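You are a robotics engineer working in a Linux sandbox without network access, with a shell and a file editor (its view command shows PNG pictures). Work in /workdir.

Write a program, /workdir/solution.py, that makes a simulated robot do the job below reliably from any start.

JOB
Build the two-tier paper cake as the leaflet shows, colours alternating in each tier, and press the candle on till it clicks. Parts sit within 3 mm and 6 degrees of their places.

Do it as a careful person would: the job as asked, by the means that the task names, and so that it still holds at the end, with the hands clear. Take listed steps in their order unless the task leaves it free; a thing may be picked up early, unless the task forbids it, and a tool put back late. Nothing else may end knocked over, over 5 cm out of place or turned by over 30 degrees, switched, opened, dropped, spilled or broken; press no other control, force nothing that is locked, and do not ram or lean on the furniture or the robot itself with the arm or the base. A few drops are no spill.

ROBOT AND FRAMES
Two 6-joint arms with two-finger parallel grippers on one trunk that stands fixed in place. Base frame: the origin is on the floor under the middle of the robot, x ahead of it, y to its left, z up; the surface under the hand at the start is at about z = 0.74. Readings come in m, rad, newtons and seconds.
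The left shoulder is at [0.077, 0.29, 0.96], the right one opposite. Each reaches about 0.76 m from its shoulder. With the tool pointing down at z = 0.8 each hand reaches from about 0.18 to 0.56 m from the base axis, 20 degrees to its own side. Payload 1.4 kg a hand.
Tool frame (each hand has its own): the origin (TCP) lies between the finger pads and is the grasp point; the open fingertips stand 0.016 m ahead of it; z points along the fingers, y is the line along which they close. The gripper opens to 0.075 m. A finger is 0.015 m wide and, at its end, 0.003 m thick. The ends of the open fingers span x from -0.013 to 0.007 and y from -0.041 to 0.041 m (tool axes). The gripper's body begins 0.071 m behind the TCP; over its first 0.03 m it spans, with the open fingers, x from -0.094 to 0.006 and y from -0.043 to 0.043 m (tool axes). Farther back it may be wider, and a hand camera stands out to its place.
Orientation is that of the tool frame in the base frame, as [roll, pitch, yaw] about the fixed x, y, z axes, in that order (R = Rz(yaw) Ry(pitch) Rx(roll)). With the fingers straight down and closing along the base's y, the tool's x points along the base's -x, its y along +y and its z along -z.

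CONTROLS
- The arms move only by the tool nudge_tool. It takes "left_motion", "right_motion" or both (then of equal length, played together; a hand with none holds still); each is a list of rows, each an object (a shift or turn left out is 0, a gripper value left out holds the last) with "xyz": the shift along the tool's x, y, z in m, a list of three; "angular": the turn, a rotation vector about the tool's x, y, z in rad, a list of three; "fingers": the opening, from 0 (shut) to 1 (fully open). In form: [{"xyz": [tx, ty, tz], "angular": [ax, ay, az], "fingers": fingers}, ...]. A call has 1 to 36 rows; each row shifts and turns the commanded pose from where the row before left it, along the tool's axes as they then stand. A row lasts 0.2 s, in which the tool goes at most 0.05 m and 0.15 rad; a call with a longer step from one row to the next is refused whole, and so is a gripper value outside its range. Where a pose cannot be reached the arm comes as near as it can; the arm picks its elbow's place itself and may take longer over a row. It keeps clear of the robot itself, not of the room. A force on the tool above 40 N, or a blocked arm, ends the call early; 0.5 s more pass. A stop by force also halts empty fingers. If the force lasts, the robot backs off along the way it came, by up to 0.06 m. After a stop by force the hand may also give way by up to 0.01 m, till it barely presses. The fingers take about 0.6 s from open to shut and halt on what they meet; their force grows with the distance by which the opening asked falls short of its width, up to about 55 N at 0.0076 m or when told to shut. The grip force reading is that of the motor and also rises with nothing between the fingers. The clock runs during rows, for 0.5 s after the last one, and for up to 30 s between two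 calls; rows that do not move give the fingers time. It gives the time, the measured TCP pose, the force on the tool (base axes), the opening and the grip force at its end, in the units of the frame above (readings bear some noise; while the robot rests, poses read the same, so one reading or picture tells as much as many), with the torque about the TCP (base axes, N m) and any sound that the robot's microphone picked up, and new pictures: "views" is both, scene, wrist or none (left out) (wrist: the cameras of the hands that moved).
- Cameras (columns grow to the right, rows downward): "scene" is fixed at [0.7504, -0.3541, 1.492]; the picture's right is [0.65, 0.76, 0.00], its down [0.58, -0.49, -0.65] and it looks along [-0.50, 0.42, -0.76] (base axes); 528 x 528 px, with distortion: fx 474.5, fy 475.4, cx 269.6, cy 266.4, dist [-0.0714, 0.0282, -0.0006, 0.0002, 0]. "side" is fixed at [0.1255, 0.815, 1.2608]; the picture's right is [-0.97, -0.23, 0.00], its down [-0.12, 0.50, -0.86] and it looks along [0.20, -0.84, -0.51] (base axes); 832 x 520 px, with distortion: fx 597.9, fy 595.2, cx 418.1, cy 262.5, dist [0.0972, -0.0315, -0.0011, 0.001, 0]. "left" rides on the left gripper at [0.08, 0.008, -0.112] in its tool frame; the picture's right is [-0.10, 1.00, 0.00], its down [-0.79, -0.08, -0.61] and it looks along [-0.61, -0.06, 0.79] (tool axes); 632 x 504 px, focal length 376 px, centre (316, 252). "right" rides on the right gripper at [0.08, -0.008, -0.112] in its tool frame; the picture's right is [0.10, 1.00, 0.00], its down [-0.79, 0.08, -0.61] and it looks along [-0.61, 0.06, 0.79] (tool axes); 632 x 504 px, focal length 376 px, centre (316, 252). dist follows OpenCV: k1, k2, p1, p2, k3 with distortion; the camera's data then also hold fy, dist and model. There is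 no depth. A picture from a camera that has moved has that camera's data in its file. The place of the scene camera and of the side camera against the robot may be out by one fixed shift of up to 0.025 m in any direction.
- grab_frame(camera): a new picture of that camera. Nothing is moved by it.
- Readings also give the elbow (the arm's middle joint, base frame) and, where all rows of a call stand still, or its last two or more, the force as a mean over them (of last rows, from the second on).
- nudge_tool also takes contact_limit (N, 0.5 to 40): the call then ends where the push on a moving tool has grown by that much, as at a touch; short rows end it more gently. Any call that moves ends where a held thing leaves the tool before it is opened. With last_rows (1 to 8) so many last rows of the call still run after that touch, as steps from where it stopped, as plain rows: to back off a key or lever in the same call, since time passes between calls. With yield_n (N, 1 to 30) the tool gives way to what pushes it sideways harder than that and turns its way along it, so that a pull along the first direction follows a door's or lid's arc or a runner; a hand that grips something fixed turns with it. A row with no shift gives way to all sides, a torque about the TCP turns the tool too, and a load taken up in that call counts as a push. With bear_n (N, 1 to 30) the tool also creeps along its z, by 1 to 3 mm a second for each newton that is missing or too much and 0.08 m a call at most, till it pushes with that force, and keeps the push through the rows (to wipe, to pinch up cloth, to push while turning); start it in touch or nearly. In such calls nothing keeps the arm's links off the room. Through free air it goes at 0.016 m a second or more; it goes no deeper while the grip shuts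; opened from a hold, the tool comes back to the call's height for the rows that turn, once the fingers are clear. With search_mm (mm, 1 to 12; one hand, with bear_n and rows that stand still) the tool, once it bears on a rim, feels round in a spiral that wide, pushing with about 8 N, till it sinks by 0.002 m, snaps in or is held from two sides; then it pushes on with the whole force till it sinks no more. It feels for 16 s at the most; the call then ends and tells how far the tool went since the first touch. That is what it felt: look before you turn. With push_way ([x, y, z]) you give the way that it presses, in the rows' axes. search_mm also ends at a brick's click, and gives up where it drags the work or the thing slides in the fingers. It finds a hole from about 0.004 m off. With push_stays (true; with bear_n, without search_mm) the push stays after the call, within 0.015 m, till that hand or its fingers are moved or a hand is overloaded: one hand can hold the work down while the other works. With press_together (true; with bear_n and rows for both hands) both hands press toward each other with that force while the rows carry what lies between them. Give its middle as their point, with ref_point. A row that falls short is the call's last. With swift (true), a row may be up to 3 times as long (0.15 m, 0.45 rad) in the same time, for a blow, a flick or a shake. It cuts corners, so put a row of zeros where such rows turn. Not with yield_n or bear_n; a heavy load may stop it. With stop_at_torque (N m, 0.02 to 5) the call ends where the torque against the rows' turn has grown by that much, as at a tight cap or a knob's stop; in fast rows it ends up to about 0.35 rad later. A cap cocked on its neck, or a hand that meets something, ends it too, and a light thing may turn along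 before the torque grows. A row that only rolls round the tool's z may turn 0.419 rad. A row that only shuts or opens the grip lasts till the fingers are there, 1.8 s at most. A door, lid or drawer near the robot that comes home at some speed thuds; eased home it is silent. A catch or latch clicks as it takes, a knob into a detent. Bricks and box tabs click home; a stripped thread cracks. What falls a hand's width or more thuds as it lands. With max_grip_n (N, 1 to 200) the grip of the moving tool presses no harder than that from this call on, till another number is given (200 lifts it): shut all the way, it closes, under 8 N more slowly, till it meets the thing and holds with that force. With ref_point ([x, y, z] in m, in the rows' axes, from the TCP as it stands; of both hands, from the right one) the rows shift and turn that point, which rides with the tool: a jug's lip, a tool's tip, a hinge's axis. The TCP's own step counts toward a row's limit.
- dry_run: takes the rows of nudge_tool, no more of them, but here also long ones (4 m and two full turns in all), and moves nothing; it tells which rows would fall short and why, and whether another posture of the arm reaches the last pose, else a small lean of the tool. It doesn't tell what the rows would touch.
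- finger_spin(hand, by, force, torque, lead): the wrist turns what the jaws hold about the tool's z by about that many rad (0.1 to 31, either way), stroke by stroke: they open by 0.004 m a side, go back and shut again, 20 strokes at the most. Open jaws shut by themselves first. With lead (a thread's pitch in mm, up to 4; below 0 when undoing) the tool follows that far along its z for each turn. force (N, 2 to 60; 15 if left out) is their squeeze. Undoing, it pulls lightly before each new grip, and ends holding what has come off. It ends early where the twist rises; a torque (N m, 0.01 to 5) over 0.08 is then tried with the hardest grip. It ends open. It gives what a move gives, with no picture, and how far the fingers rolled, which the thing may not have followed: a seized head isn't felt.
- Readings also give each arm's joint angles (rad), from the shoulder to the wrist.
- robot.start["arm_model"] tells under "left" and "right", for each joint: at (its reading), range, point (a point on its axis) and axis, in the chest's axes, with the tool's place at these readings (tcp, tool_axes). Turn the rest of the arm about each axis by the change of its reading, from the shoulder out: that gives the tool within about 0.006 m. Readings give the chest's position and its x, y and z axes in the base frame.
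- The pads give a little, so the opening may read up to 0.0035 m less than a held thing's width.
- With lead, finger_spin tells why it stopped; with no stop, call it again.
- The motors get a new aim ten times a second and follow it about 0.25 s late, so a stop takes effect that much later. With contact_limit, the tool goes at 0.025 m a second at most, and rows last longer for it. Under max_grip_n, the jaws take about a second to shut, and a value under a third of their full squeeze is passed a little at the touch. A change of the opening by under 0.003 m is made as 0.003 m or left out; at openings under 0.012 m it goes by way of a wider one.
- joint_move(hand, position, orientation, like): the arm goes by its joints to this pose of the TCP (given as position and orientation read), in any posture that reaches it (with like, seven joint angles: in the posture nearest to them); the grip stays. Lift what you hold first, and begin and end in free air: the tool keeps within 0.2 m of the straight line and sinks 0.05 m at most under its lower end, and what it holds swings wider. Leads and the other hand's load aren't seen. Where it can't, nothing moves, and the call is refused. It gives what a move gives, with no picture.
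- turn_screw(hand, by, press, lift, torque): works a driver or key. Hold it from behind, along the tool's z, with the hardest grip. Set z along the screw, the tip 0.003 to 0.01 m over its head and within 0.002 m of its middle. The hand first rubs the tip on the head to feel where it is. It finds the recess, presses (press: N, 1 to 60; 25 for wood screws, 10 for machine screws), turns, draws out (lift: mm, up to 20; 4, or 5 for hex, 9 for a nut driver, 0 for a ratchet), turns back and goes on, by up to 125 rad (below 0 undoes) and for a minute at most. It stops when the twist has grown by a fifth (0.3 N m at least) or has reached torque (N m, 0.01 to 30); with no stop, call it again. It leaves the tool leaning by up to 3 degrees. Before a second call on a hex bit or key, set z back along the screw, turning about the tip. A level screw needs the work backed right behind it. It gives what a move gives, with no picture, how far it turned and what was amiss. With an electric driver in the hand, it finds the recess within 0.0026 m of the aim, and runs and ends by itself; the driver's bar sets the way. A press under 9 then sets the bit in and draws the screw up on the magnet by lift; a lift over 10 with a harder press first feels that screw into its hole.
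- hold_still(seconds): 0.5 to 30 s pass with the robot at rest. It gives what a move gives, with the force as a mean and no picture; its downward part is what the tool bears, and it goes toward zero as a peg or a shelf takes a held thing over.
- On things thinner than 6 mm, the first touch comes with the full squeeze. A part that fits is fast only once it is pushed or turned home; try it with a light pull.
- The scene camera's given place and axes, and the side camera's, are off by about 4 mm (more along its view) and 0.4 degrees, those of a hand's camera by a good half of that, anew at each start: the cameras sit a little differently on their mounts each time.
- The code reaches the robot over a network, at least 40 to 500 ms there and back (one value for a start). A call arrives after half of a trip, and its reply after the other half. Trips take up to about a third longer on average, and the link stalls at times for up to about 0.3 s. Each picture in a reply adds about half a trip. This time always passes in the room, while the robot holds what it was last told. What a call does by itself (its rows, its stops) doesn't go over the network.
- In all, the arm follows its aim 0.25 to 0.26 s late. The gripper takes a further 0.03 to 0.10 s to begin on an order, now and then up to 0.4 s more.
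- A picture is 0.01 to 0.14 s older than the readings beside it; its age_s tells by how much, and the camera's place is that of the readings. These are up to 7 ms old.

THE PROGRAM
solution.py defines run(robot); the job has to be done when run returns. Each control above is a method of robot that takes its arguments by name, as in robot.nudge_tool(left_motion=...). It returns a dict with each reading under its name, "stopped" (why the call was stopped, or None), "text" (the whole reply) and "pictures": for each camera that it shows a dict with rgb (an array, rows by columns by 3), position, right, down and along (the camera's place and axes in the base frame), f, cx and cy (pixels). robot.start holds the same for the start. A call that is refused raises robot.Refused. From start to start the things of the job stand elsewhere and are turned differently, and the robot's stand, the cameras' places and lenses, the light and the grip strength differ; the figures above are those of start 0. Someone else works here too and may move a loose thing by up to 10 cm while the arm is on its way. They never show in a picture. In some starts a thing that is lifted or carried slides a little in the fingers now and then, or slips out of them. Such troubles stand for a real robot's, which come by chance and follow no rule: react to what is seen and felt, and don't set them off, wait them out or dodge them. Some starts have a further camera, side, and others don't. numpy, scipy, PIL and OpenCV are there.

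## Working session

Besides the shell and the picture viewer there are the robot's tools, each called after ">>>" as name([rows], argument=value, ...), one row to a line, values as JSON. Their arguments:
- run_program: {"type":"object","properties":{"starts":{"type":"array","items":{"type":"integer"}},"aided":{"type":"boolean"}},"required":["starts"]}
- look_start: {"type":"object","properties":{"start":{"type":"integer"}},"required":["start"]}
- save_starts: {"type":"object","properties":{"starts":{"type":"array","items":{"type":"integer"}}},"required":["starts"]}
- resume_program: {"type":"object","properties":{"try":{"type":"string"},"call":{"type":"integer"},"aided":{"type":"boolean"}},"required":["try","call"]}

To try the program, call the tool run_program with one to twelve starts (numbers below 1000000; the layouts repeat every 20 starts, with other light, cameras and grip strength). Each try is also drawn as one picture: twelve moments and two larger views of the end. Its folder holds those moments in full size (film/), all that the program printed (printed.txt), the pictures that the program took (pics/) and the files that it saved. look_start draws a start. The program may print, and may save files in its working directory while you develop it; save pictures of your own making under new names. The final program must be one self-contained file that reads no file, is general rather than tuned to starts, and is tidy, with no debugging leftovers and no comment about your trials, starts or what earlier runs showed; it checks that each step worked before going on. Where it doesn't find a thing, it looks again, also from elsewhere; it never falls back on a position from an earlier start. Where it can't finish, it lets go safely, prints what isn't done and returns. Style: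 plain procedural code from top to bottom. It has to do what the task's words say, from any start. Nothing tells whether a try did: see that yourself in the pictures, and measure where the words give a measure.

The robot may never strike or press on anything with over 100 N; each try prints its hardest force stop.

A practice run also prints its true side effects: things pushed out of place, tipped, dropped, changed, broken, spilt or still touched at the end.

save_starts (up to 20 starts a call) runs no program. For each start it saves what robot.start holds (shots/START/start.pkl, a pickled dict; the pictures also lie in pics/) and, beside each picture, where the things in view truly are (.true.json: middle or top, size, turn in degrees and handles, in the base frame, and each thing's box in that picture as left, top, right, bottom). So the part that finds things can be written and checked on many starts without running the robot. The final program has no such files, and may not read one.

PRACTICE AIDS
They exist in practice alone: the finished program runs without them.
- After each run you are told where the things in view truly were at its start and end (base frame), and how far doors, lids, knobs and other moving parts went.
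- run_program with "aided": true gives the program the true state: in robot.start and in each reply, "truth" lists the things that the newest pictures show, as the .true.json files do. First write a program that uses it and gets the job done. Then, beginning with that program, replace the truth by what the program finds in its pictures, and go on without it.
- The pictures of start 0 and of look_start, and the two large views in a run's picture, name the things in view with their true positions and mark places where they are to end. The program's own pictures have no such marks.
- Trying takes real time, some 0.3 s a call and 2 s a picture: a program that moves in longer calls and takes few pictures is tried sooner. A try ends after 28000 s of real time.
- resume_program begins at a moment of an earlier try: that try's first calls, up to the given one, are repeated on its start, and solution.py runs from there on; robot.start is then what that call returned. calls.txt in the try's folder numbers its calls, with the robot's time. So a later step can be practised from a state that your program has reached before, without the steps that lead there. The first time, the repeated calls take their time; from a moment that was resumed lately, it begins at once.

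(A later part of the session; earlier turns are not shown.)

```bash
cd /workdir && cat src/p7_job.py
```

```text
# ---------------------------------------------------------------- the cake

SEATS = {"pink": (0, 90, 180, 270), "brown": (45, 135, 225, 315), "board": (0,),
         "yellow": (30, 150, 270), "white": (90, 210, 330), "candle": (0,)}
DOWEL_TOP = 117.5
NEAT = 0.6


def only(kind):
    return state["parts"][KIT.index(kind)]


def seated(kinds=SEATS):
    return [part for part in state["parts"] if part["kind"] in kinds and part["seat"] is not None]


def cake():
    return [only("drum")] + seated()


def base_of(kind):
    return only("drum" if kind in LARGE + ("board",) else "board")


def phase_of(tier, seat=None):
    """How a tier is turned, going by the wedges beside a seat or else by all of its wedges."""
    mates = [part for part in seated(tier) if part["seat"] != seat]
    beside = [part for part in mates if seat is not None and abs(wrapped((part["seat"] - seat) * DEGREE)) < 1.1]
    if not mates:
        return state["phase"] if tier == LARGE else phase_of(LARGE)
    spans = [carried(part["pose"], 1.2 * MODELS[part["kind"]]["middle"]) - base_of(tier[0])["pose"][:3, 3]
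             for part in beside or mates]
    angles = [np.arctan2(span[1], span[0]) - part["seat"] * DEGREE for span, part in zip(spans, beside or mates)]
    return np.angle(np.exp(1j * np.array(angles)).sum())


def seat_pose(kind, seat, whole_tier=False):
    """Where a part belongs."""
    base = base_of(kind)
    model = MODELS[base["kind"]]
    if MODELS[kind]["round"]:
        height = carried(base["pose"], model["hub"] * UP)[2]
        return frame(np.r_[carried(only("drum")["pose"], DOWEL_TOP * UP)[:2], height])
    tier, outward = (LARGE, 0.9) if kind in LARGE else (SMALL, -0.2)
    angle = phase_of(tier, None if whole_tier else seat) + seat * DEGREE
    return frame(carried(base["pose"], model["floor"] * UP), angle * UP) @ frame((outward, 0, 0))


def offset_of(part, goal):
    """How far a part's middle lies from where goal has it, in the axes of goal, and how far it is turned."""
    shift = carried(inv(goal), middle_of(part)) - MODELS[part["kind"]]["middle"]
    return shift, turn_between(part["kind"], goal, pose_of(part))


def shake_cake(shift):
    """Allow that a touch has shifted the drum with all that is on it, and turned the board."""
    loosen_level(cake(), shift, shift / 100)
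    if seated(SMALL):
        loosen_level(seated(("board",) + SMALL), 0.1 * shift, shift / 25)


def shake_tier(kind):
    """Allow that a wedge of this kind has pushed the others of its tier."""
    shake_cake(0.5)
    for mate in seated(LARGE if kind in LARGE else SMALL):
        loosen_level([mate], 0.6, 0.01)


def floor_height(kind):
    """How high a part of this kind stands when it is on the cake."""
    drum, board = MODELS["drum"], MODELS["board"]
    above_board = board["floor"] if kind in SMALL else board["hub"] if kind == "candle" else 0
    return TRAY_HEIGHT + (drum["floor"] if kind in LARGE else drum["hub"] + above_board)


def attach(hand, part, pose):
    """Note that the fingers have closed on a part that had this pose in the tool frame."""
    model = MODELS[part["kind"]]
    part.update(hand=hand, seat=None, looks=None)
    put(part, shifted(pose, (0, -carried(pose, model["grip"] + 6 * UP)[1], 0)))
    loosen([part], pads_of(part), (0.5, 0.25, 0.5, 0.008, 0.008, 0.02))


def detach(part, height):
    """Note that a part has been let go, to stand level at this height."""
    pose, middle = pose_of(part), MODELS[part["kind"]]["middle"]
    part.update(hand=None, fell=False)
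    put(part, frame(np.r_[carried(pose, middle)[:2], height + middle[2]], heading(pose) * UP) @ frame(-middle))
    loosen_level([part], 1.0, 0.03, *((3, 0.08) if "stub" in MODELS[part["kind"]] else ()))
    if part["kind"] in ("board", "candle") and part["seat"] is not None:
        tie_to_dowel(part)


def tie_to_dowel(part):
    """A part that is threaded on the dowel shares the drum's axis."""
    drum = only("drum")
    put(part, frame(np.r_[drum["pose"][:2, 3], floor_height(part["kind"])]))
    link = np.eye(SIZE)
    link[part["columns"], drum["columns"]] = adjoint(inv(centre_of(part)) @ centre_of(drum))
    state["spread"] = link @ state["spread"] @ link.T
    loosen_level([part], 0.25, 0)


# ---------------------------------------------------------------- finding

MIDDLE = [(410, 80), (540, 80), (260, 80)]
SURVEY = [(330, 270), (470, 270), (330, -150), (470, -150), (220, -120), (220, 300), (600, -120), (600, 270),
          (280, 450), (450, 450), (280, -310), (450, -310)]
VIEWS_OF_FALLEN = [(0.9, 0.5), (0, -0.4), (-0.9, 0.5), (0, 0.1)]
VIEWS_OF_CAKE = [(0.4, -0.1), (-0.4, 0.35), (0.8, 0.35), (-0.8, 0.1)]


def look_at(place, distance=350.0, hand=None, twist=0.0, best_lean=-0.1):
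    """Look down on a place of the table, with the nearer hand if none is named."""
    hand = hand or nearer_hand(place)
    arm, target, stands = state[hand], np.r_[place[:2], TRAY_HEIGHT], []
    out = target - arm["points"][0]
    for lean in np.arange(-0.5, 0.8, 0.1):
        tool = tool_pose(NONE, 0.6 * np.arctan2(out[1], out[0]) + twist, lean)
        tool = shifted(tool, target - carried(tool, arm["mount"][:3, 3] + distance * np.array([-0.34, 0, 0.94])))
        too_near = max(250 - tool[0, 3], 0)
        tool[0, 3] += too_near
        joints = joints_for(arm, tool)[0]
        clear = distance > 320 or toward_leaflet(carried(tool, gripper_points(FULL_GAP))) < 10
        if clear and joints[2] > LEAST_ELBOW and joint_room(arm, joints) > 0.06:
            stands.append((abs(lean - best_lean) + too_near / 100, tool))
    if not stands:
        return None
    use(hand)
    travel(hand, min(stands, key=lambda stand: stand[0])[1], None if held_by(hand) else FULL_GAP)
    return look(hand)


def link_arms():
    """Show the drum to each hand from two sides: it has no look-alike, so it ties their views together."""
    drum = only("drum")
    for hand in HANDS[::-1]:
        views = 0
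        for place, twist in zip(MIDDLE + SURVEY, 8 * [0.4, -0.4]):
            look_at(place if drum["doubt"] else middle_of(drum), 330, hand, twist)
            views += (drum["match"] or 0) > GOOD_MATCH
            if views == 2:
                break
        else:
            return False
    state["linked"] = True
    return True


def recentre():
    """Pictures fix only how things lie to one another: shift all so that the hands are, on average, as read."""
    shift = np.zeros(3)
    for arm in (state[hand] for hand in HANDS):
        joints = model_joints(arm, tool_pose((380, arm["points"][0, 1] / 2, 800)))[0]
        shift[:2] += (chain(arm, joints)[0] - true_tool(arm, joints)[0])[:2, 3] / 2
    for hand in HANDS:
        state[hand]["errors"][STAND][:3] += shift
    for part in known_parts():
        part["pose"] = shifted(part["pose"], shift)
    state["tray"] += shift[:2]


def look_round(part):
    """See the place where a part was lost from several sides, and try whether it lies there in any attitude."""
    place, views = middle_of(part), []
    for twist, lean in VIEWS_OF_FALLEN:
        view = look_at(place, 270, twist=twist, best_lean=lean)
        if not part["doubt"]:
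            return
        views += [view] * (view is not None)
    if len(views) > 1:
        pose, score = best_attitude(views, part["kind"], place)
        if score > GOOD_MATCH:
            put(part, pose)
            loosen([part], centre_of(part), (2, 2, 2, 0.04, 0.04, 0.04))
            part.update(doubt=False, fell=True)


def search(parts):
    """Look from one place after another until all of these parts are found, or one that has fallen."""
    known = [part for part in parts if part["pose"] is not None]
    for distance, twist in ((350, 0), (290, 0.5), (320, -0.5)):
        for part in known:
            if part["doubt"] and not any(other["fell"] and not other["doubt"] for other in parts):
                look_at(middle_of(part), distance, twist=twist)
                if part["doubt"] and (part["fell"] or twist) and part["kind"] != "drum":
                    look_round(part)
        for place in MIDDLE[:1] + SURVEY + MIDDLE:
            if not any(part["doubt"] for part in parts) or any(part["fell"] and not part["doubt"] for part in parts):
                return
            look_at(place, distance, twist=twist)


# ---------------------------------------------------------------- handling

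def let_go(hand, height):
    """Open the fingers, rise, and see where the part stands."""
    part = held_by(hand)
    detach(part, height)
    set_fingers(hand, gap_now(hand) + 14)
    lift(hand, 65 if part["kind"] == "candle" else 45)
    look(hand)


def clear_of_slab(part, pose):
    """The pose, drawn out from under the robot's slab."""
    nearest = carried(pose, MODELS[part["kind"]]["edges"][:, :3])[:, 0].min()
    return shifted(pose, (max(SLAB[0] + 17 - nearest, 0), 0, 0))


def stays_put(way):
    """Look again whether the part is still where the carry was planned for."""
    look(way["hand"])
    shift, turn = offset_of(way["part"], way["source"])
    return not way["part"]["doubt"] and norm(shift) < 12 and turn < 0.25


def close_on(way):
    """Close the fingers on a part's grip and give its pose in the tool frame. None if it has moved or is missed."""
    hand, part, grasp = way["hand"], way["part"], way["grasp"]
    model = MODELS[part["kind"]]
    just_above = (model["bulk"][:, 2].max() - model["grip"][2] + 6) * UP
    if lies(part):
        just_above = -model["size"] * (part["pose"] @ grasp)[:3, 2]
    use(hand)
    travel(hand, hover_of(part["pose"] @ grasp, max(50, just_above[2] + 15)), width_of(part) + OPEN_BY)
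    loosen_level([part], 1.5, 0.03, *((5, 0.08) if askew(part) else ()))
    if not stays_put(way) or part["match"] is None:
        return None
    glide(hand, shifted(part["pose"] @ grasp, just_above), 6)
    if not stays_put(way):
        return None
    settle(hand, shifted(part["pose"] @ grasp, just_above), NONE, 2.5, 5)
    glide(hand, part["pose"] @ grasp, 6)
    if not stays_put(way) or (tool_now(hand) - part["pose"] @ grasp)[2, 3] > 9:
        return None
    settle(hand, part["pose"] @ grasp, NONE, 1.2, 1.3)
    pose = inv(tool_now(hand)) @ part["pose"]
    if norm((pose @ grasp)[:3, 3]) > 4.5:
        return None
    set_fingers(hand, 0, max_grip_n=10)
    if abs(gap_now(hand) - width_of(part)) > 3.5:
        loosen_level([part], 4, 0.1)
        return None
    return pose


def pick_up(way):
    """Grip a part and lift it. False if that did not work."""
    hand, part, pose = way["hand"], way["part"], close_on(way)
    if pose is None:
        return False
    attach(hand, part, pose)
    look_holding(hand)
    place = pose_of(part)
    drawn = clear_of_slab(part, place)
    if norm(drawn - place) > 1:
        bring(hand, shifted(place, 9 * UP), 3)
        bring(hand, shifted(drawn, 11 * UP), 4)
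    bring(hand, shifted(drawn, 20 * UP), 6)
    return True


def back_off(way):
    """Let go and rise with no part set in place, and count it against that grasp."""
    hand, part = way["hand"], way["part"]
    if part["hand"]:
        detach(part, TRAY_HEIGHT)
        part.update(doubt=True, fell=True)
    set_fingers(hand, width_of(part) + OPEN_BY)
    lift(hand, 50)
    part["doubt"] |= lies(part)
    look(hand)
    part["failed"].append({"hand": hand, "spin": way["spin"]})


def tool_for(part, pose):
    """The tool's pose that gives the held part this pose, and the point of the tool at the part's foot.

    A part that has swung in the fingers may put that out of reach; it is then tipped about its foot.
    """
    arm, tool = state[part["hand"]], pose @ inv(part["pose"])
    foot = carried(part["pose"], MODELS[part["kind"]]["middle"] * (1, 1, 0))
    pivot = frame(carried(tool, foot))
    axis = np.cross(pivot[:3, 3] - arm["points"][0], UP)
    for _ in range(20):
        if joints_for(arm, tool)[0][2] < LEAST_ELBOW - 0.03:
            tool = pivot @ frame(NONE, 0.5 * DEGREE * axis / norm(axis)) @ inv(pivot) @ tool
    return tool, foot


def bring(hand, pose, step=8.0, free=True):
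    glide(hand, tool_for(held_by(hand), pose)[0], step, free=free)


def hold_at(hand, pose, level, upward):
    return settle(hand, *tool_for(held_by(hand), pose), level, upward)


def set_down(hand, rest):
    """Stand the held part at a free place."""
    rest = clear_of_slab(held_by(hand), rest)
    travel(hand, tool_for(held_by(hand), shifted(rest, 60 * UP))[0])
    look_holding(hand)
    bring(hand, shifted(rest, 10 * UP))
    look(hand)
    bring(hand, shifted(rest, -UP), 3, False)
    let_go(hand, TRAY_HEIGHT + MODELS[held_by(hand)["kind"]].get("stub", 0))


def set_upright(way):
    """Stand a lying wedge on an edge of its bottom, and draw the fingers off so that it tips onto that."""
    hand, part, pose = way["hand"], way["part"], close_on(way)
    if pose is None:
        back_off(way)
        return
    part.update(hand=hand, pose=pose)
    lift(hand, 50)
    travel(hand, shifted(way["goal"] @ inv(pose), 50 * UP))
    look(hand)
    glide(hand, way["goal"] @ inv(pose), 4, free=False)
    detach(part, TRAY_HEIGHT)
    part.update(doubt=True, fell=True)
    set_fingers(hand, gap_now(hand) + OPEN_BY)
    glide(hand, drawn_off(tool_now(hand)), 4, free=False)
    lift(hand, 60)


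def cake_stays(hand, tool):
    """Take the tool to a pose over the cake. False if the cake is not where it was."""
    use(hand)
    travel(hand, tool)
    before = middle_of(only("drum"))
    shake_cake(1.0)
    (look_holding if held_by(hand) else look)(hand)
    return not only("drum")["doubt"] and norm(middle_of(only("drum")) - before) < 15


def has_swung(way):
    """Whether the held part has turned so far between the pads that it has to be gripped anew."""
    return norm(rotation_vector(way["part"]["pose"] @ way["grasp"])) > 0.33


def outer_rise(part, goal):
    """How far the outer end of a wedge is above where goal has it."""
    return carried(inv(goal) @ pose_of(part), MODELS[part["kind"]]["middle"] * (2, 1, 0))[2]


def seat_wedge(way):
    """Lower a wedge beside its seat, slide it in toward the hub over the rim, and set it down."""
    hand, part, kind = way["hand"], way["part"], way["part"]["kind"]
    model, base = MODELS[kind], MODELS[base_of(kind)["kind"]]
    over_rim = base["rim"] - base["floor"] + 5

    def goal(outward, upward):
        return seat_pose(kind, way["seat"]) @ frame((outward, 0, upward))

    if not cake_stays(hand, tool_for(part, goal(model["aside"], model["rise"]))[0]):
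        return False
    for inward, slack in ((0.8, 2.2), (1.4, 2.2), (2.2, 3), (3.2, 3)):
        bring(hand, goal(model["aside"], model["height"] + 6), 6, False)
        look_holding(hand)
        if has_swung(way):
            break
        hold_at(hand, goal(model["aside"], model["height"] + 6), 1.5, 3)
        bring(hand, goal(model["aside"] - 2, over_rim + 9), 6)
        if offset_of(part, goal(0, over_rim + 9))[0][2] > 5.5:
            continue
        bring(hand, goal(-inward, over_rim), 2.5, False)
        shake_cake(0.5)
        look(hand)
        hold_at(hand, goal(-inward, over_rim), 0.8, 2)
        bring(hand, goal(-inward, -1.5), 3, False)
        shake_tier(kind)
        look(hand)
        if outer_rise(part, goal(0, 0)) < slack:
            if norm(offset_of(part, goal(0, 0))[0][:2]) > 0.9:
                hold_at(hand, goal(0, 0), 0.5, 2)
                shake_cake(1.0)
            part["seat"] = way["seat"]
            let_go(hand, floor_height(kind))
            return True
    lift(hand, 50)
    return False


def trim(way):
    """Take a seated wedge by its rose and slide it to its place."""
    hand, part, pose = way["hand"], way["part"], close_on(way)
    if pose is None:
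        back_off(way)
        return
    attach(hand, part, pose)
    look_holding(hand)
    hold_at(hand, seat_pose(part["kind"], way["seat"], True), 0.4, 2)
    shake_tier(part["kind"])
    part["seat"] = way["seat"]
    let_go(hand, floor_height(part["kind"]))


def over_dowel(way, height, aside=NONE):
    """The pose of a round part at a height over the dowel's tip."""
    tip = carried(only("drum")["pose"], DOWEL_TOP * UP)
    return frame(tip + height * UP + aside, heading(way["goal"]) * UP)


def thread(way):
    """Bring the hole of the held part over the dowel and lower it until the dowel is in. False if it stays out."""
    hand, part = way["hand"], way["part"]
    if not cake_stays(hand, tool_for(part, over_dowel(way, MODELS[part["kind"]]["hover"]))[0]):
        return False
    for aside in np.vstack([NONE, NONE, 1.5 * spokes(4), 2.8 * spokes(7)]):
        bring(hand, over_dowel(way, 3, aside), 4)
        for _ in range(3):
            look_holding(hand)
            if norm((inv(over_dowel(way, 3, aside)) @ pose_of(part))[:2, 3]) < 0.5:
                break
            hold_at(hand, over_dowel(way, 3, aside), 0.4, 1.5)
        bring(hand, over_dowel(way, -9, aside), 2, False)
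        shake_cake(0.3)
        look_holding(hand)
        if has_swung(way):
            break
        if offset_of(part, over_dowel(way, 0))[0][2] < -2.5:
            return True
    lift(hand, 25)
    return False


def shows_on_cake(part):
    """Whether a threaded part is seen where it belongs, from one side or another."""
    for twist, lean in VIEWS_OF_CAKE:
        if (part["match"] or 0) > FAIR_MATCH:
            break
        shake_cake(1.0)
        look_at(middle_of(only("drum")), 290, twist=twist, best_lean=lean)
    return (part["match"] or 0) > FAIR_MATCH


def seat_board(way):
    """Thread the board on the dowel, let it down onto the lower tier, and see from above that it lies there."""
    hand, part = way["hand"], way["part"]
    if not thread(way):
        return False
    for depth, slack in ((1, 3), (6, 3), (14, 5)):
        bring(hand, over_dowel(way, MODELS["drum"]["hub"] - DOWEL_TOP - depth), 4, False)
        shake_cake(1.0)
        look_holding(hand)
        if pose_of(part)[2, 3] < floor_height("board") + slack:
            part["seat"] = 0
            let_go(hand, floor_height("board"))
            if not shows_on_cake(part):
                part.update(seat=None, doubt=True, fell=True)
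            return True
    bring(hand, over_dowel(way, 20), 4, False)
    return False


def seat_candle(way):
    """Set the candle on the dowel and press harder step by step until it clicks."""
    hand, part = way["hand"], way["part"]
    if not thread(way):
        return False
    set_fingers(hand, 0, max_grip_n=200)
    tool, foot = tool_for(part, over_dowel(way, floor_height("candle") - TRAY_HEIGHT - DOWEL_TOP))
    for force in range(4, 40, 4):
        if state["clicked"] or not press(hand, tool, foot, [force - 2] + 4 * [force]):
            break
    press(hand, tool, foot, np.linspace(force, 0, 6))
    look_holding(hand)
    if not state["clicked"] and pose_of(part)[2, 3] > floor_height("candle") + 1.5:
        bring(hand, over_dowel(way, 20), 4, False)
        return False
    part["seat"] = 0
    let_go(hand, floor_height("candle"))
    return True


def carry(way):
    """Do one planned carry; a part that finds no seat goes back to where it came from."""
    hand, part = way["hand"], way["part"]
    try:
        if part["seat"] is not None:
            trim(way)
        elif lies(part):
            set_upright(way)
        elif not pick_up(way):
            back_off(way)
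        elif way["seat"] is None:
            set_down(hand, way["goal"])
        elif not {"board": seat_board, "candle": seat_candle}.get(part["kind"], seat_wedge)(way):
            set_down(hand, rest_for(way))
    except state["robot"].Refused:
        anchor(hand)
        if part["hand"]:
            set_down(hand, rest_for(way))
        raise
    except RuntimeError as slip:
        print(slip)
        back_off(way)


def twist_of_tiers():
    """How far the upper tier has to turn to stand to the lower one as in the leaflet."""
    return wrapped(phase_of(LARGE) - phase_of(SMALL))


def turn_board(higher):
    """Take the board by the top of its tube, above the wedges, and turn the upper tier right."""
    board = only("board")
    way = way_in_place(board, higher)
    if way is None:
        return
    if close_on(way) is not None:
        turn = board["pose"] @ frame(NONE, twist_of_tiers() * UP) @ inv(board["pose"])
        glide(way["hand"], turn @ tool_now(way["hand"]), free=False)
        for part in seated(SMALL):
            part["pose"] = turn @ part["pose"]
    shake_cake(1.5)
    back_off(way)


def misfit(part):
    """How badly a part sits on the cake: 1 is the limit, and under NEAT it is left alone."""
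    shift, turn = offset_of(part, seat_pose(part["kind"], part["seat"], True))
    return max(norm(shift) / 2.8, turn / (5.5 * DEGREE)) + part["doubt"]


def on_cake(part):
    return norm((middle_of(part) - middle_of(only("drum")))[:2]) < MODELS["drum"]["size"]


def worst_of(tier, limit):
    """Look over a tier, from several sides if need be. Give the wedge that sits worst, if that is beyond limit."""
    for twist, lean in VIEWS_OF_CAKE:
        for part in seated(tier):
            loosen_level([part], 0.7, 0.015)
        look_at(middle_of(only("drum")), 290, twist=twist, best_lean=lean)
        worst = max(seated(tier), key=misfit)
        if misfit(worst) < limit:
            return None
        if twist < 0 and not worst["doubt"]:
            break
    return worst


def inspect(tier, limit):
    """Slide the wedges of a tier right. One that stays amiss gives up its seat, to be set anew."""
    for _ in range(5):
        part = worst_of(tier, limit)
        if part is None or part["fixes"] >= (4 if misfit(part) > 1 else 2):
            return
        part["fixes"] += 1
        way = None if part["doubt"] or part["fixes"] > 2 else way_in_place(part)
        if way:
            carry(way)
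        elif misfit(part) > 1:
            part.update(seat=None, fell=part["doubt"])
        if part["seat"] is None:
            return


def next_kind():
    return next((kind for kind in SEATS if len(seated([kind])) < len(SEATS[kind])), None)


def next_way(parts, seats):
    """Plan for a fallen part first. One that lies waits until the others have made room, unless it is on the cake."""
    urgent = [part for part in parts if on_cake(part) or part["fell"] and not lies(part)]
    for group in (urgent, parts):
        standing = [part for part in group if not lies(part)]
        way = plan(standing, seats) if standing else None
        for part in group:
            way = way or (way_upright(part) if lies(part) else None)
        if way:
            return way
    return None


def build():
    """Seat the parts in the leaflet's order. Give the reason if that can't go on."""
    if not link_arms():
        return "the drum was not found"
    recentre()
    search(state["parts"])
    state["phase"] = np.angle(sum(np.exp(4j * heading(part["pose"])) for part in known_parts()
                                  if part["kind"] in LARGE)) / 4
    most = tries = turns = 0
    while next_kind():
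        kind, tries = next_kind(), 1 if len(seated()) > most else tries + 1
        most = max(most, len(seated()))
        if tries > 10:
            return f"the {kind} part could not be set in its place"
        if kind == "candle" and abs(twist_of_tiers()) > 2.5 * DEGREE and turns < 3:
            turn_board(7 + 3 * turns)
            inspect(SMALL, NEAT)
            turns += 1
            continue
        parts = [part for part in state["parts"] if part["kind"] == kind and part["seat"] is None]
        seats = [seat for seat in SEATS[kind] if seat not in [part["seat"] for part in seated([kind])]]
        recentre()
        search([only("drum")])
        search(parts)
        parts = [part for part in parts if not part["doubt"]]
        if not parts or only("drum")["doubt"]:
            return f"the {'drum' if parts else kind + ' part'} was not found"
        way = next_way(parts, seats)
        if way is None:
            for part in parts:
                part.update(doubt=True, failed=[])
            continue
        # The board will hide the cake from the camera, so the empty hand first takes its bearings from there.
        if kind == "board" and way["seat"] is not None:
            if not cake_stays(way["hand"], over_dowel(way, MODELS[kind]["hover"]) @ way["grasp"]):
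                continue
        carry(way)
        tier = SMALL if seated(["board"]) else LARGE
        if next_kind() != kind and kind != "board":
            inspect(tier, NEAT)
        elif any(misfit(part) > 1 for part in seated(tier)):
            inspect(tier, 1)
    return None


def run(robot):
    state.update(robot=robot, working=None, linked=False, clicked=False)
    start_filter(robot.start)
    for hand in HANDS:
        study(hand, robot.start["pictures"][hand])
    try:
        for hand in HANDS:
            anchor(hand)
            park(hand)
        trouble = build()
        use(None)
    except robot.Refused as refusal:
        trouble = f"a move was refused: {refusal}"
    missing = [part["kind"] for part in state["parts"][1:] if part["seat"] is None]
    crooked = [part["kind"] for part in seated() if misfit(part) > 1 and not part["doubt"]]
    if trouble:
        print(f"Not done, as {trouble}. Not on the cake: {', '.join(missing)}.")
    elif crooked:
        print(f"The cake is built, but these parts may not sit right: {', '.join(crooked)}.")
    else:
        print("The cake is built and the candle is on.")
```

```bash
cd /workdir && grep -v " look \| travel " runs/041_start353/trace.txt | cut -c1-190 | grep -v "PLAN None" | tail -50; ls runs/041_start353 | head -20
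```

```text
 820 1881.2 settle True 2 [ 0.4 -1.3 -0.1 -0.   0.  -0.3]
 821 1883.1 glide z795 [-0.1 -1.8 -0.5 -0.1  0.2 -0.2] F [-1.1, 0.0, 0.9] gap 32.4
 827 1890.8 settle True 5 [ 0.8 -0.5  0.5  0.2 -0.2 -0.1]
 830 1896.4 glide z816 [-0.5 -1.5 -5.5 -0.1  0.3 -0.1] F [0.4, -0.4, -0.7] gap 18.6
 830 1896.4 PICK True gap 18.6 10.2
 834 1909.8 glide z806 [-1.5 -1.5 -1.7 -0.1  0.5 -0.1] F [-0.4, -0.1, -0.1] gap 18.6
 836 1912.2 glide z795 [ 1.4  0.   1.5  0.1 -0.2 -0.2] F [-0.6, -0.7, -0.2] gap 18.6
 838 1916.5 glide z841 [ 1.2 -0.2  2.7  0.3 -0.5 -0.1] F [-1.2, -0.2, -0.5] gap 32.7
 839 1916.5 SEATED 1:1.6/0.6 2:0.4/0.5 3:0.6/0.3 4:1.4/0.3 5:0.8/0.3 6:1.3/0.5 7:0.8/0.7 8:1.0/0.9 9:0.9/0.1 10:1.1/0.1 11:1.1/1.8 12:0.8/1.6 13:0.9/0.5 14:0.7/0.9 misfits []
 839 1916.5 PLAN left white#15 seat 90 lean -18 spin 255 cost 1.40  cpu 0.7
 845 1934.7 glide z814 [ 1.  -0.4  1.5  0.1 -0.1 -0.1] F [0.1, -0.3, -0.5] gap 32.7
 846 1934.7 settle True 0 [ 1.  -0.1  1.4  0.1 -0.2 -0.1]
 847 1937.3 glide z796 [ 0.8 -1.1  1.5 -0.1 -0.2  0.2] F [-0.6, 0.3, 0.2] gap 32.7
 851 1942.1 settle True 3 [ 1.  -0.6  0.9  0.1 -0.2  0.1]
 854 1947.6 glide z817 [-0.4  0.4 -0.4  0.3  0.3  0. ] F [0.7, -0.5, -0.6] gap 18.3
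 854 1947.6 PICK True gap 18.3 11.7
 857 1955.9 glide z891 [ 0.  -0.4 -0.7 -0.1 -0.3  0.2] F [-1.0, -0.5, -0.1] gap 18.3
 858 1955.9 settle True 0 [ 0.5 -0.8 -0.3 -0.2 -0.3  0.3]
 859 1958.6 glide z873 [ 0.1 -0.9 -0.8 -0.1 -0.2  0.1] F [-1.1, -0.3, 0.2] gap 18.3
 860 1961.1 glide z864 [-0.3  0.7 -0.3  0.1 -0.2  0.3] F [-2.9, 1.7, -1.3] gap 18.3
 868 1971.7 settle False 7 [ 0.1  0.1  1.5 -0.5 -0.1  0.1]
 869 1974.0 glide z851 [ 0.2  0.7  0.8  0.  -0.2  0.1] F [-0.5, 0.7, 0.1] gap 18.3
 870 1974.0 RISE white -0.6 [ 0.3 -1.5 -0.6]
 876 1983.6 settle True 6 [ 0.3  0.  -0.2 -0.6  0.1 -0.2]
 878 1988.0 glide z898 [ 0.3  0.2 -1.3 -0.  -0.2  0.1] F [-2.0, 0.2, -1.0] gap 32.4
 879 1988.0 SEATED 1:1.6/0.7 2:0.4/0.5 3:0.6/0.3 4:1.4/0.3 5:0.8/0.3 6:1.2/0.5 7:0.8/0.7 8:0.9/0.9 9:0.8/0.1 10:0.6/0.9 11:0.4/1.2 12:0.9/0.8 13:0.8/0.1 14:0.7/1.8 15:1.8/1.3 misfits []
 879 1988.0 INSPECT
 883 1997.3 SEATED 1:1.6/0.7 2:0.4/0.5 3:0.6/0.3 4:1.4/0.3 5:0.8/0.2 6:1.2/0.6 7:0.8/0.7 8:0.9/0.9 9:0.8/0.1 10:0.3/1.7 11:0.6/1.1 12:1.0/1.2 13:0.9/0.6 14:0.7/2.2 15:2.1/1.2 misfits []
 883 1997.3 TRIM 15 left [-1.95  0.61 -0.35] 0.02
 886 2008.0 glide z868 [ 1.7 -0.8  2.2 -0.1 -0.2  0. ] F [3.8, -0.2, 1.7] gap 33.0
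 887 2008.0 settle True 0 [ 1.9  1.2  1.6 -0.  -0.2  0. ]
 888 2010.4 glide z851 [ 0.1 -0.  -0.1 -0.  -0.  -0. ] F [0.2, 0.8, 0.7] gap 33.0
 889 2010.4 settle True 0 [ 0.7  0.4  0.5 -0.1 -0.1 -0.1]
 895 2020.1 settle True 4 [-0.1  0.3 -0.6  0.4  0.1 -0.3]
 897 2024.4 glide z897 [ 1.3 -0.5  1.2  0.  -0.3 -0. ] F [2.9, -0.7, 0.5] gap 32.7
 898 2024.4 SEATED 1:1.6/0.7 2:0.4/0.4 3:0.6/0.3 4:1.4/0.3 5:0.8/0.3 6:1.2/0.5 7:0.8/0.7 8:0.9/0.9 9:0.8/0.1 10:0.3/1.3 11:0.5/1.0 12:0.9/1.9 13:0.6/0.6 14:0.7/1.6 15:0.7/0.5 misfits []
 900 2029.9 SEATED 1:1.6/0.7 2:0.4/0.4 3:0.6/0.3 4:1.4/0.3 5:0.8/0.3 6:1.2/0.5 7:0.8/0.7 8:0.9/0.9 9:0.8/0.1 10:0.6/0.9 11:0.6/0.8 12:0.6/2.3 13:0.7/0.2 14:0.7/1.8 15:0.8/0.8 misfits []
 900 2029.9 TURN -2.9
 903 2038.7 glide z878 [-1.   1.4 -0.1  0.3  0.2  0. ] F [-2.1, 1.0, -0.5] gap 36.3
 905 2040.7 settle True 1 [ 0.7  1.5  0.8 -0.1  0.   0. ]
 906 2042.9 glide z854 [ 1.9 -0.7  3.8 -0.2 -0.4 -0.1] F [0.2, 0.1, 0.4] gap 36.3
 911 2049.3 settle True 4 [-0.7  0.2 -0.2 -0.2  0.1  0.1]
 913 2053.7 glide z854 [-0.1 -0.2 -0.2 -0.  -0.3  0.4] F [-2.1, 1.0, 0.3] gap 20.1
 915 2058.2 glide z904 [ 0.2  0.3 -1.4 -0.1 -0.1  0.1] F [2.3, -0.7, 0.7] gap 37.2
 916 2058.2 TURNED -0.4
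 916 2058.2 INSPECT
 918 2063.8 SEATED 1:1.5/0.7 2:0.4/0.4 3:0.6/0.3 4:1.4/0.3 5:0.8/0.2 6:1.2/0.5 7:0.8/0.7 8:0.9/0.9 9:0.3/0.1 10:0.9/0.2 11:0.7/0.7 12:0.6/2.1 13:0.5/0.3 14:0.6/1.8 15:1.1/0.1 misfits []
 985 2204.2 ROUND 16 [604.91 -71.51 769.96]
 991 2215.0 ATTITUDE score 0.84
 991 2215.0 FOUND 0.0444076216304155 [612. -29. 755.] tilt 94 down [-0.72 -0.69  0.07] cpu 5.2
calls.txt
film
film.png
log.stream
pics
printed.txt
solution.py
states.stream
trace.txt
v0000.jpg
v0007.jpg
v0009.jpg
v0011.jpg
v0017.jpg
v0019.jpg
v0021.jpg
v0023.jpg
v0025.jpg
v0030.jpg
v0032.jpg
```

```bash
cd /workdir && grep " look " runs/041_start353/trace.txt | grep -o "^ *[0-9]* [0-9.]* look [a-z]*\| 16:[0-9.?]*" | tr '\n' ' ' | sed 's/\( *[0-9]* [0-9.]* look [a-z]*\) *\(16:[0-9.?]*\)/\n\1 \2\n/g' | grep "16:" | tr -s ' ' | tr '\n' ';' | cut -c1-3000; echo; grep "TOSS\|!!\|UPRIGHT\|FOUND" runs/041_start353/trace.txt | cut -c1-200
```

```text
 16:0.73 16:0.73 16:0.74 16:0.09? 16:0.11? 16:0.03? 16:0.09? 16:0.06? 16:0.08? 16:0.05? 16:0.05? 16:0.11? 16:0.08? 16:0.14? 16:0.13? 16:0.11? 16:0.04? 16:0.12? 16:0.10? 16:0.13? 16:0.13? 16:0.09? 16:0.09? 16:0.10? 16:0.06? 16:0.06? 16:0.05? 16:0.05? 16:0.05? 16:0.06? 16:0.08? 16:0.06?; 458 1002.8 look left 16:0.06?; 460 1006.8 look left 16:0.05?; 468 1032.7 look right 16:0.07?; 470 1036.1 look right 16:0.04?; 473 1040.3 look right 16:0.06?; 479 1049.7 look right 16:0.10?; 532 1159.3 look left 16:0.09?; 534 1162.6 look left 16:0.08?; 536 1165.3 look left 16:0.08?; 542 1174.3 look left 16:0.06?; 565 1264.2 look right 16:0.04?; 568 1269.4 look right 16:0.05?; 586 1314.0 look left 16:0.09?; 592 1333.3 look left 16:0.06?; 609 1385.4 look left 16:0.10?; 611 1389.1 look left 16:0.10?; 615 1396.2 look left 16:0.09?; 621 1412.0 look right 16:0.04?; 675 1567.9 look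 right 16:0.16?; 677 1570.9 look right 16:0.23?; 679 1573.4 look right 16:0.22?; 681 1576.7 look right 16:0.26?; 713 1641.0 look left 16:0.04?; 715 1643.7 look left 16:0.09?; 725 1658.8 look left 16:0.06?; 727 1664.0 look left 16:0.03?; 729 1670.5 look left 16:0.08?; 731 1673.8 look left 16:0.09?; 734 1677.7 look left 16:0.07?; 736 1681.0 look left 16:0.08?; 739 1689.3 look left 16:0.06?; 741 1692.2 look left 16:0.04?; 746 1700.1 look left 16:0.07?; 748 1703.0 look left 16:0.06?; 751 1707.8 look left 16:0.06?; 792 1817.1 look left 16:0.08?; 794 1820.0 look left 16:0.11?; 810 1844.7 look left 16:0.06?; 816 1874.2 look right 16:0.07?; 818 1877.9 look right 16:0.07?; 822 1883.1 look right 16:0.06?; 829 1893.7 look right 16:0.06?; 833 1906.5 look right 16:0.04?; 844 1931.5 look left 16:0.06?; 846 1934.7 look left 16:0.05?; 848 1937.3 look left 16:0.02?; 853 1945.0 look left 16:0.05?; 856 1952.9 look left 16:0.03?; 858 1955.9 look left 16:0.04?; 861 1961.1 look left 16:0.07?; 870 1974.0 look left 16:0.07?; 879 1988.0 look left 16:0.04?; 881 1991.5 look left 16:0.04?; 883 1997.3 look left 16:0.06?; 900 2029.9 look left 16:0.04?; 902 2035.7 look left 16:0.05?; 904 2038.7 look left 16:0.04?; 907 2042.9 look left 16:0.02?; 916 2058.2 look left 16:0.09?; 918 2063.8 look left 16:0.03?; 930 2095.2 look left 16:0.06?; 934 2103.5 look left 16:0.04?; 941 2116.2 look right 16:0.03?; 970 2171.5 look right 16:0.18?; 975 2181.8 look left 16:0.05?; 985 2204.2 look right 16:0.07?; 987 2207.9 look right 16:0.12?; 991 2215.0 look right 16:0.04?; 993 2228.0 look right 16:0.75; 995 2234.7 look right 16:0.73; 997 2241.2 look right 16:0.75; 999 2247.8 look right 16:0.74; 1001 2254.2 look right 16:0.74; 1003 2260.8 look right 16:0.75; 1005 2267.3 look right 16:0.73; 1007 2273.9 look right 16:0.74;

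  61  147.9 TOSS pink 2 [ 543. -106.  803.] tilt 52
  78  191.6 FOUND 0.09239639273693384 [579. -88. 764.] tilt 90 down [-0.39  0.92 -0.  ] cpu 10.7
 170  371.3 UPRIGHT 2 right cost 5.4 tool 38 at [398. 280. 770.]
 192  429.1 UPRIGHTED True gap 69.0
 316  672.6 TOSS brown 7 [577. 361. 840.] tilt 58
 330  711.4 FOUND None [601. 381. 765.] tilt 90 down [-0.41 -0.91 -0.  ] cpu 11.0
 360  774.6 UPRIGHT 7 left cost 3.5 tool 23 at [478. 400. 742.]
 374  809.2 UPRIGHTED True gap 69.3
 384  839.7 FOUND None [432. 415. 764.] tilt 89 down [-0.37 -0.93 -0.01] cpu 10.2
 384  839.7 UPRIGHT 7 left cost 3.1 tool 7 at [486. 379. 750.]
 399  881.7 UPRIGHTED True gap 69.0
 545 1189.8 TOSS yellow 10 [613. 288. 810.] tilt 55
 559 1227.9 FOUND None [583. 298. 766.] tilt 91 down [ 0.99 -0.11  0.02] cpu 8.9
 568 1269.4 UPRIGHT 10 left cost 3.7 tool 24 at [400. -30. 771.]
 590 1327.6 UPRIGHTED True gap 61.2
 991 2215.0 FOUND 0.0444076216304155 [612. -29. 755.] tilt 94 down [-0.72 -0.69  0.07] cpu 5.2
```

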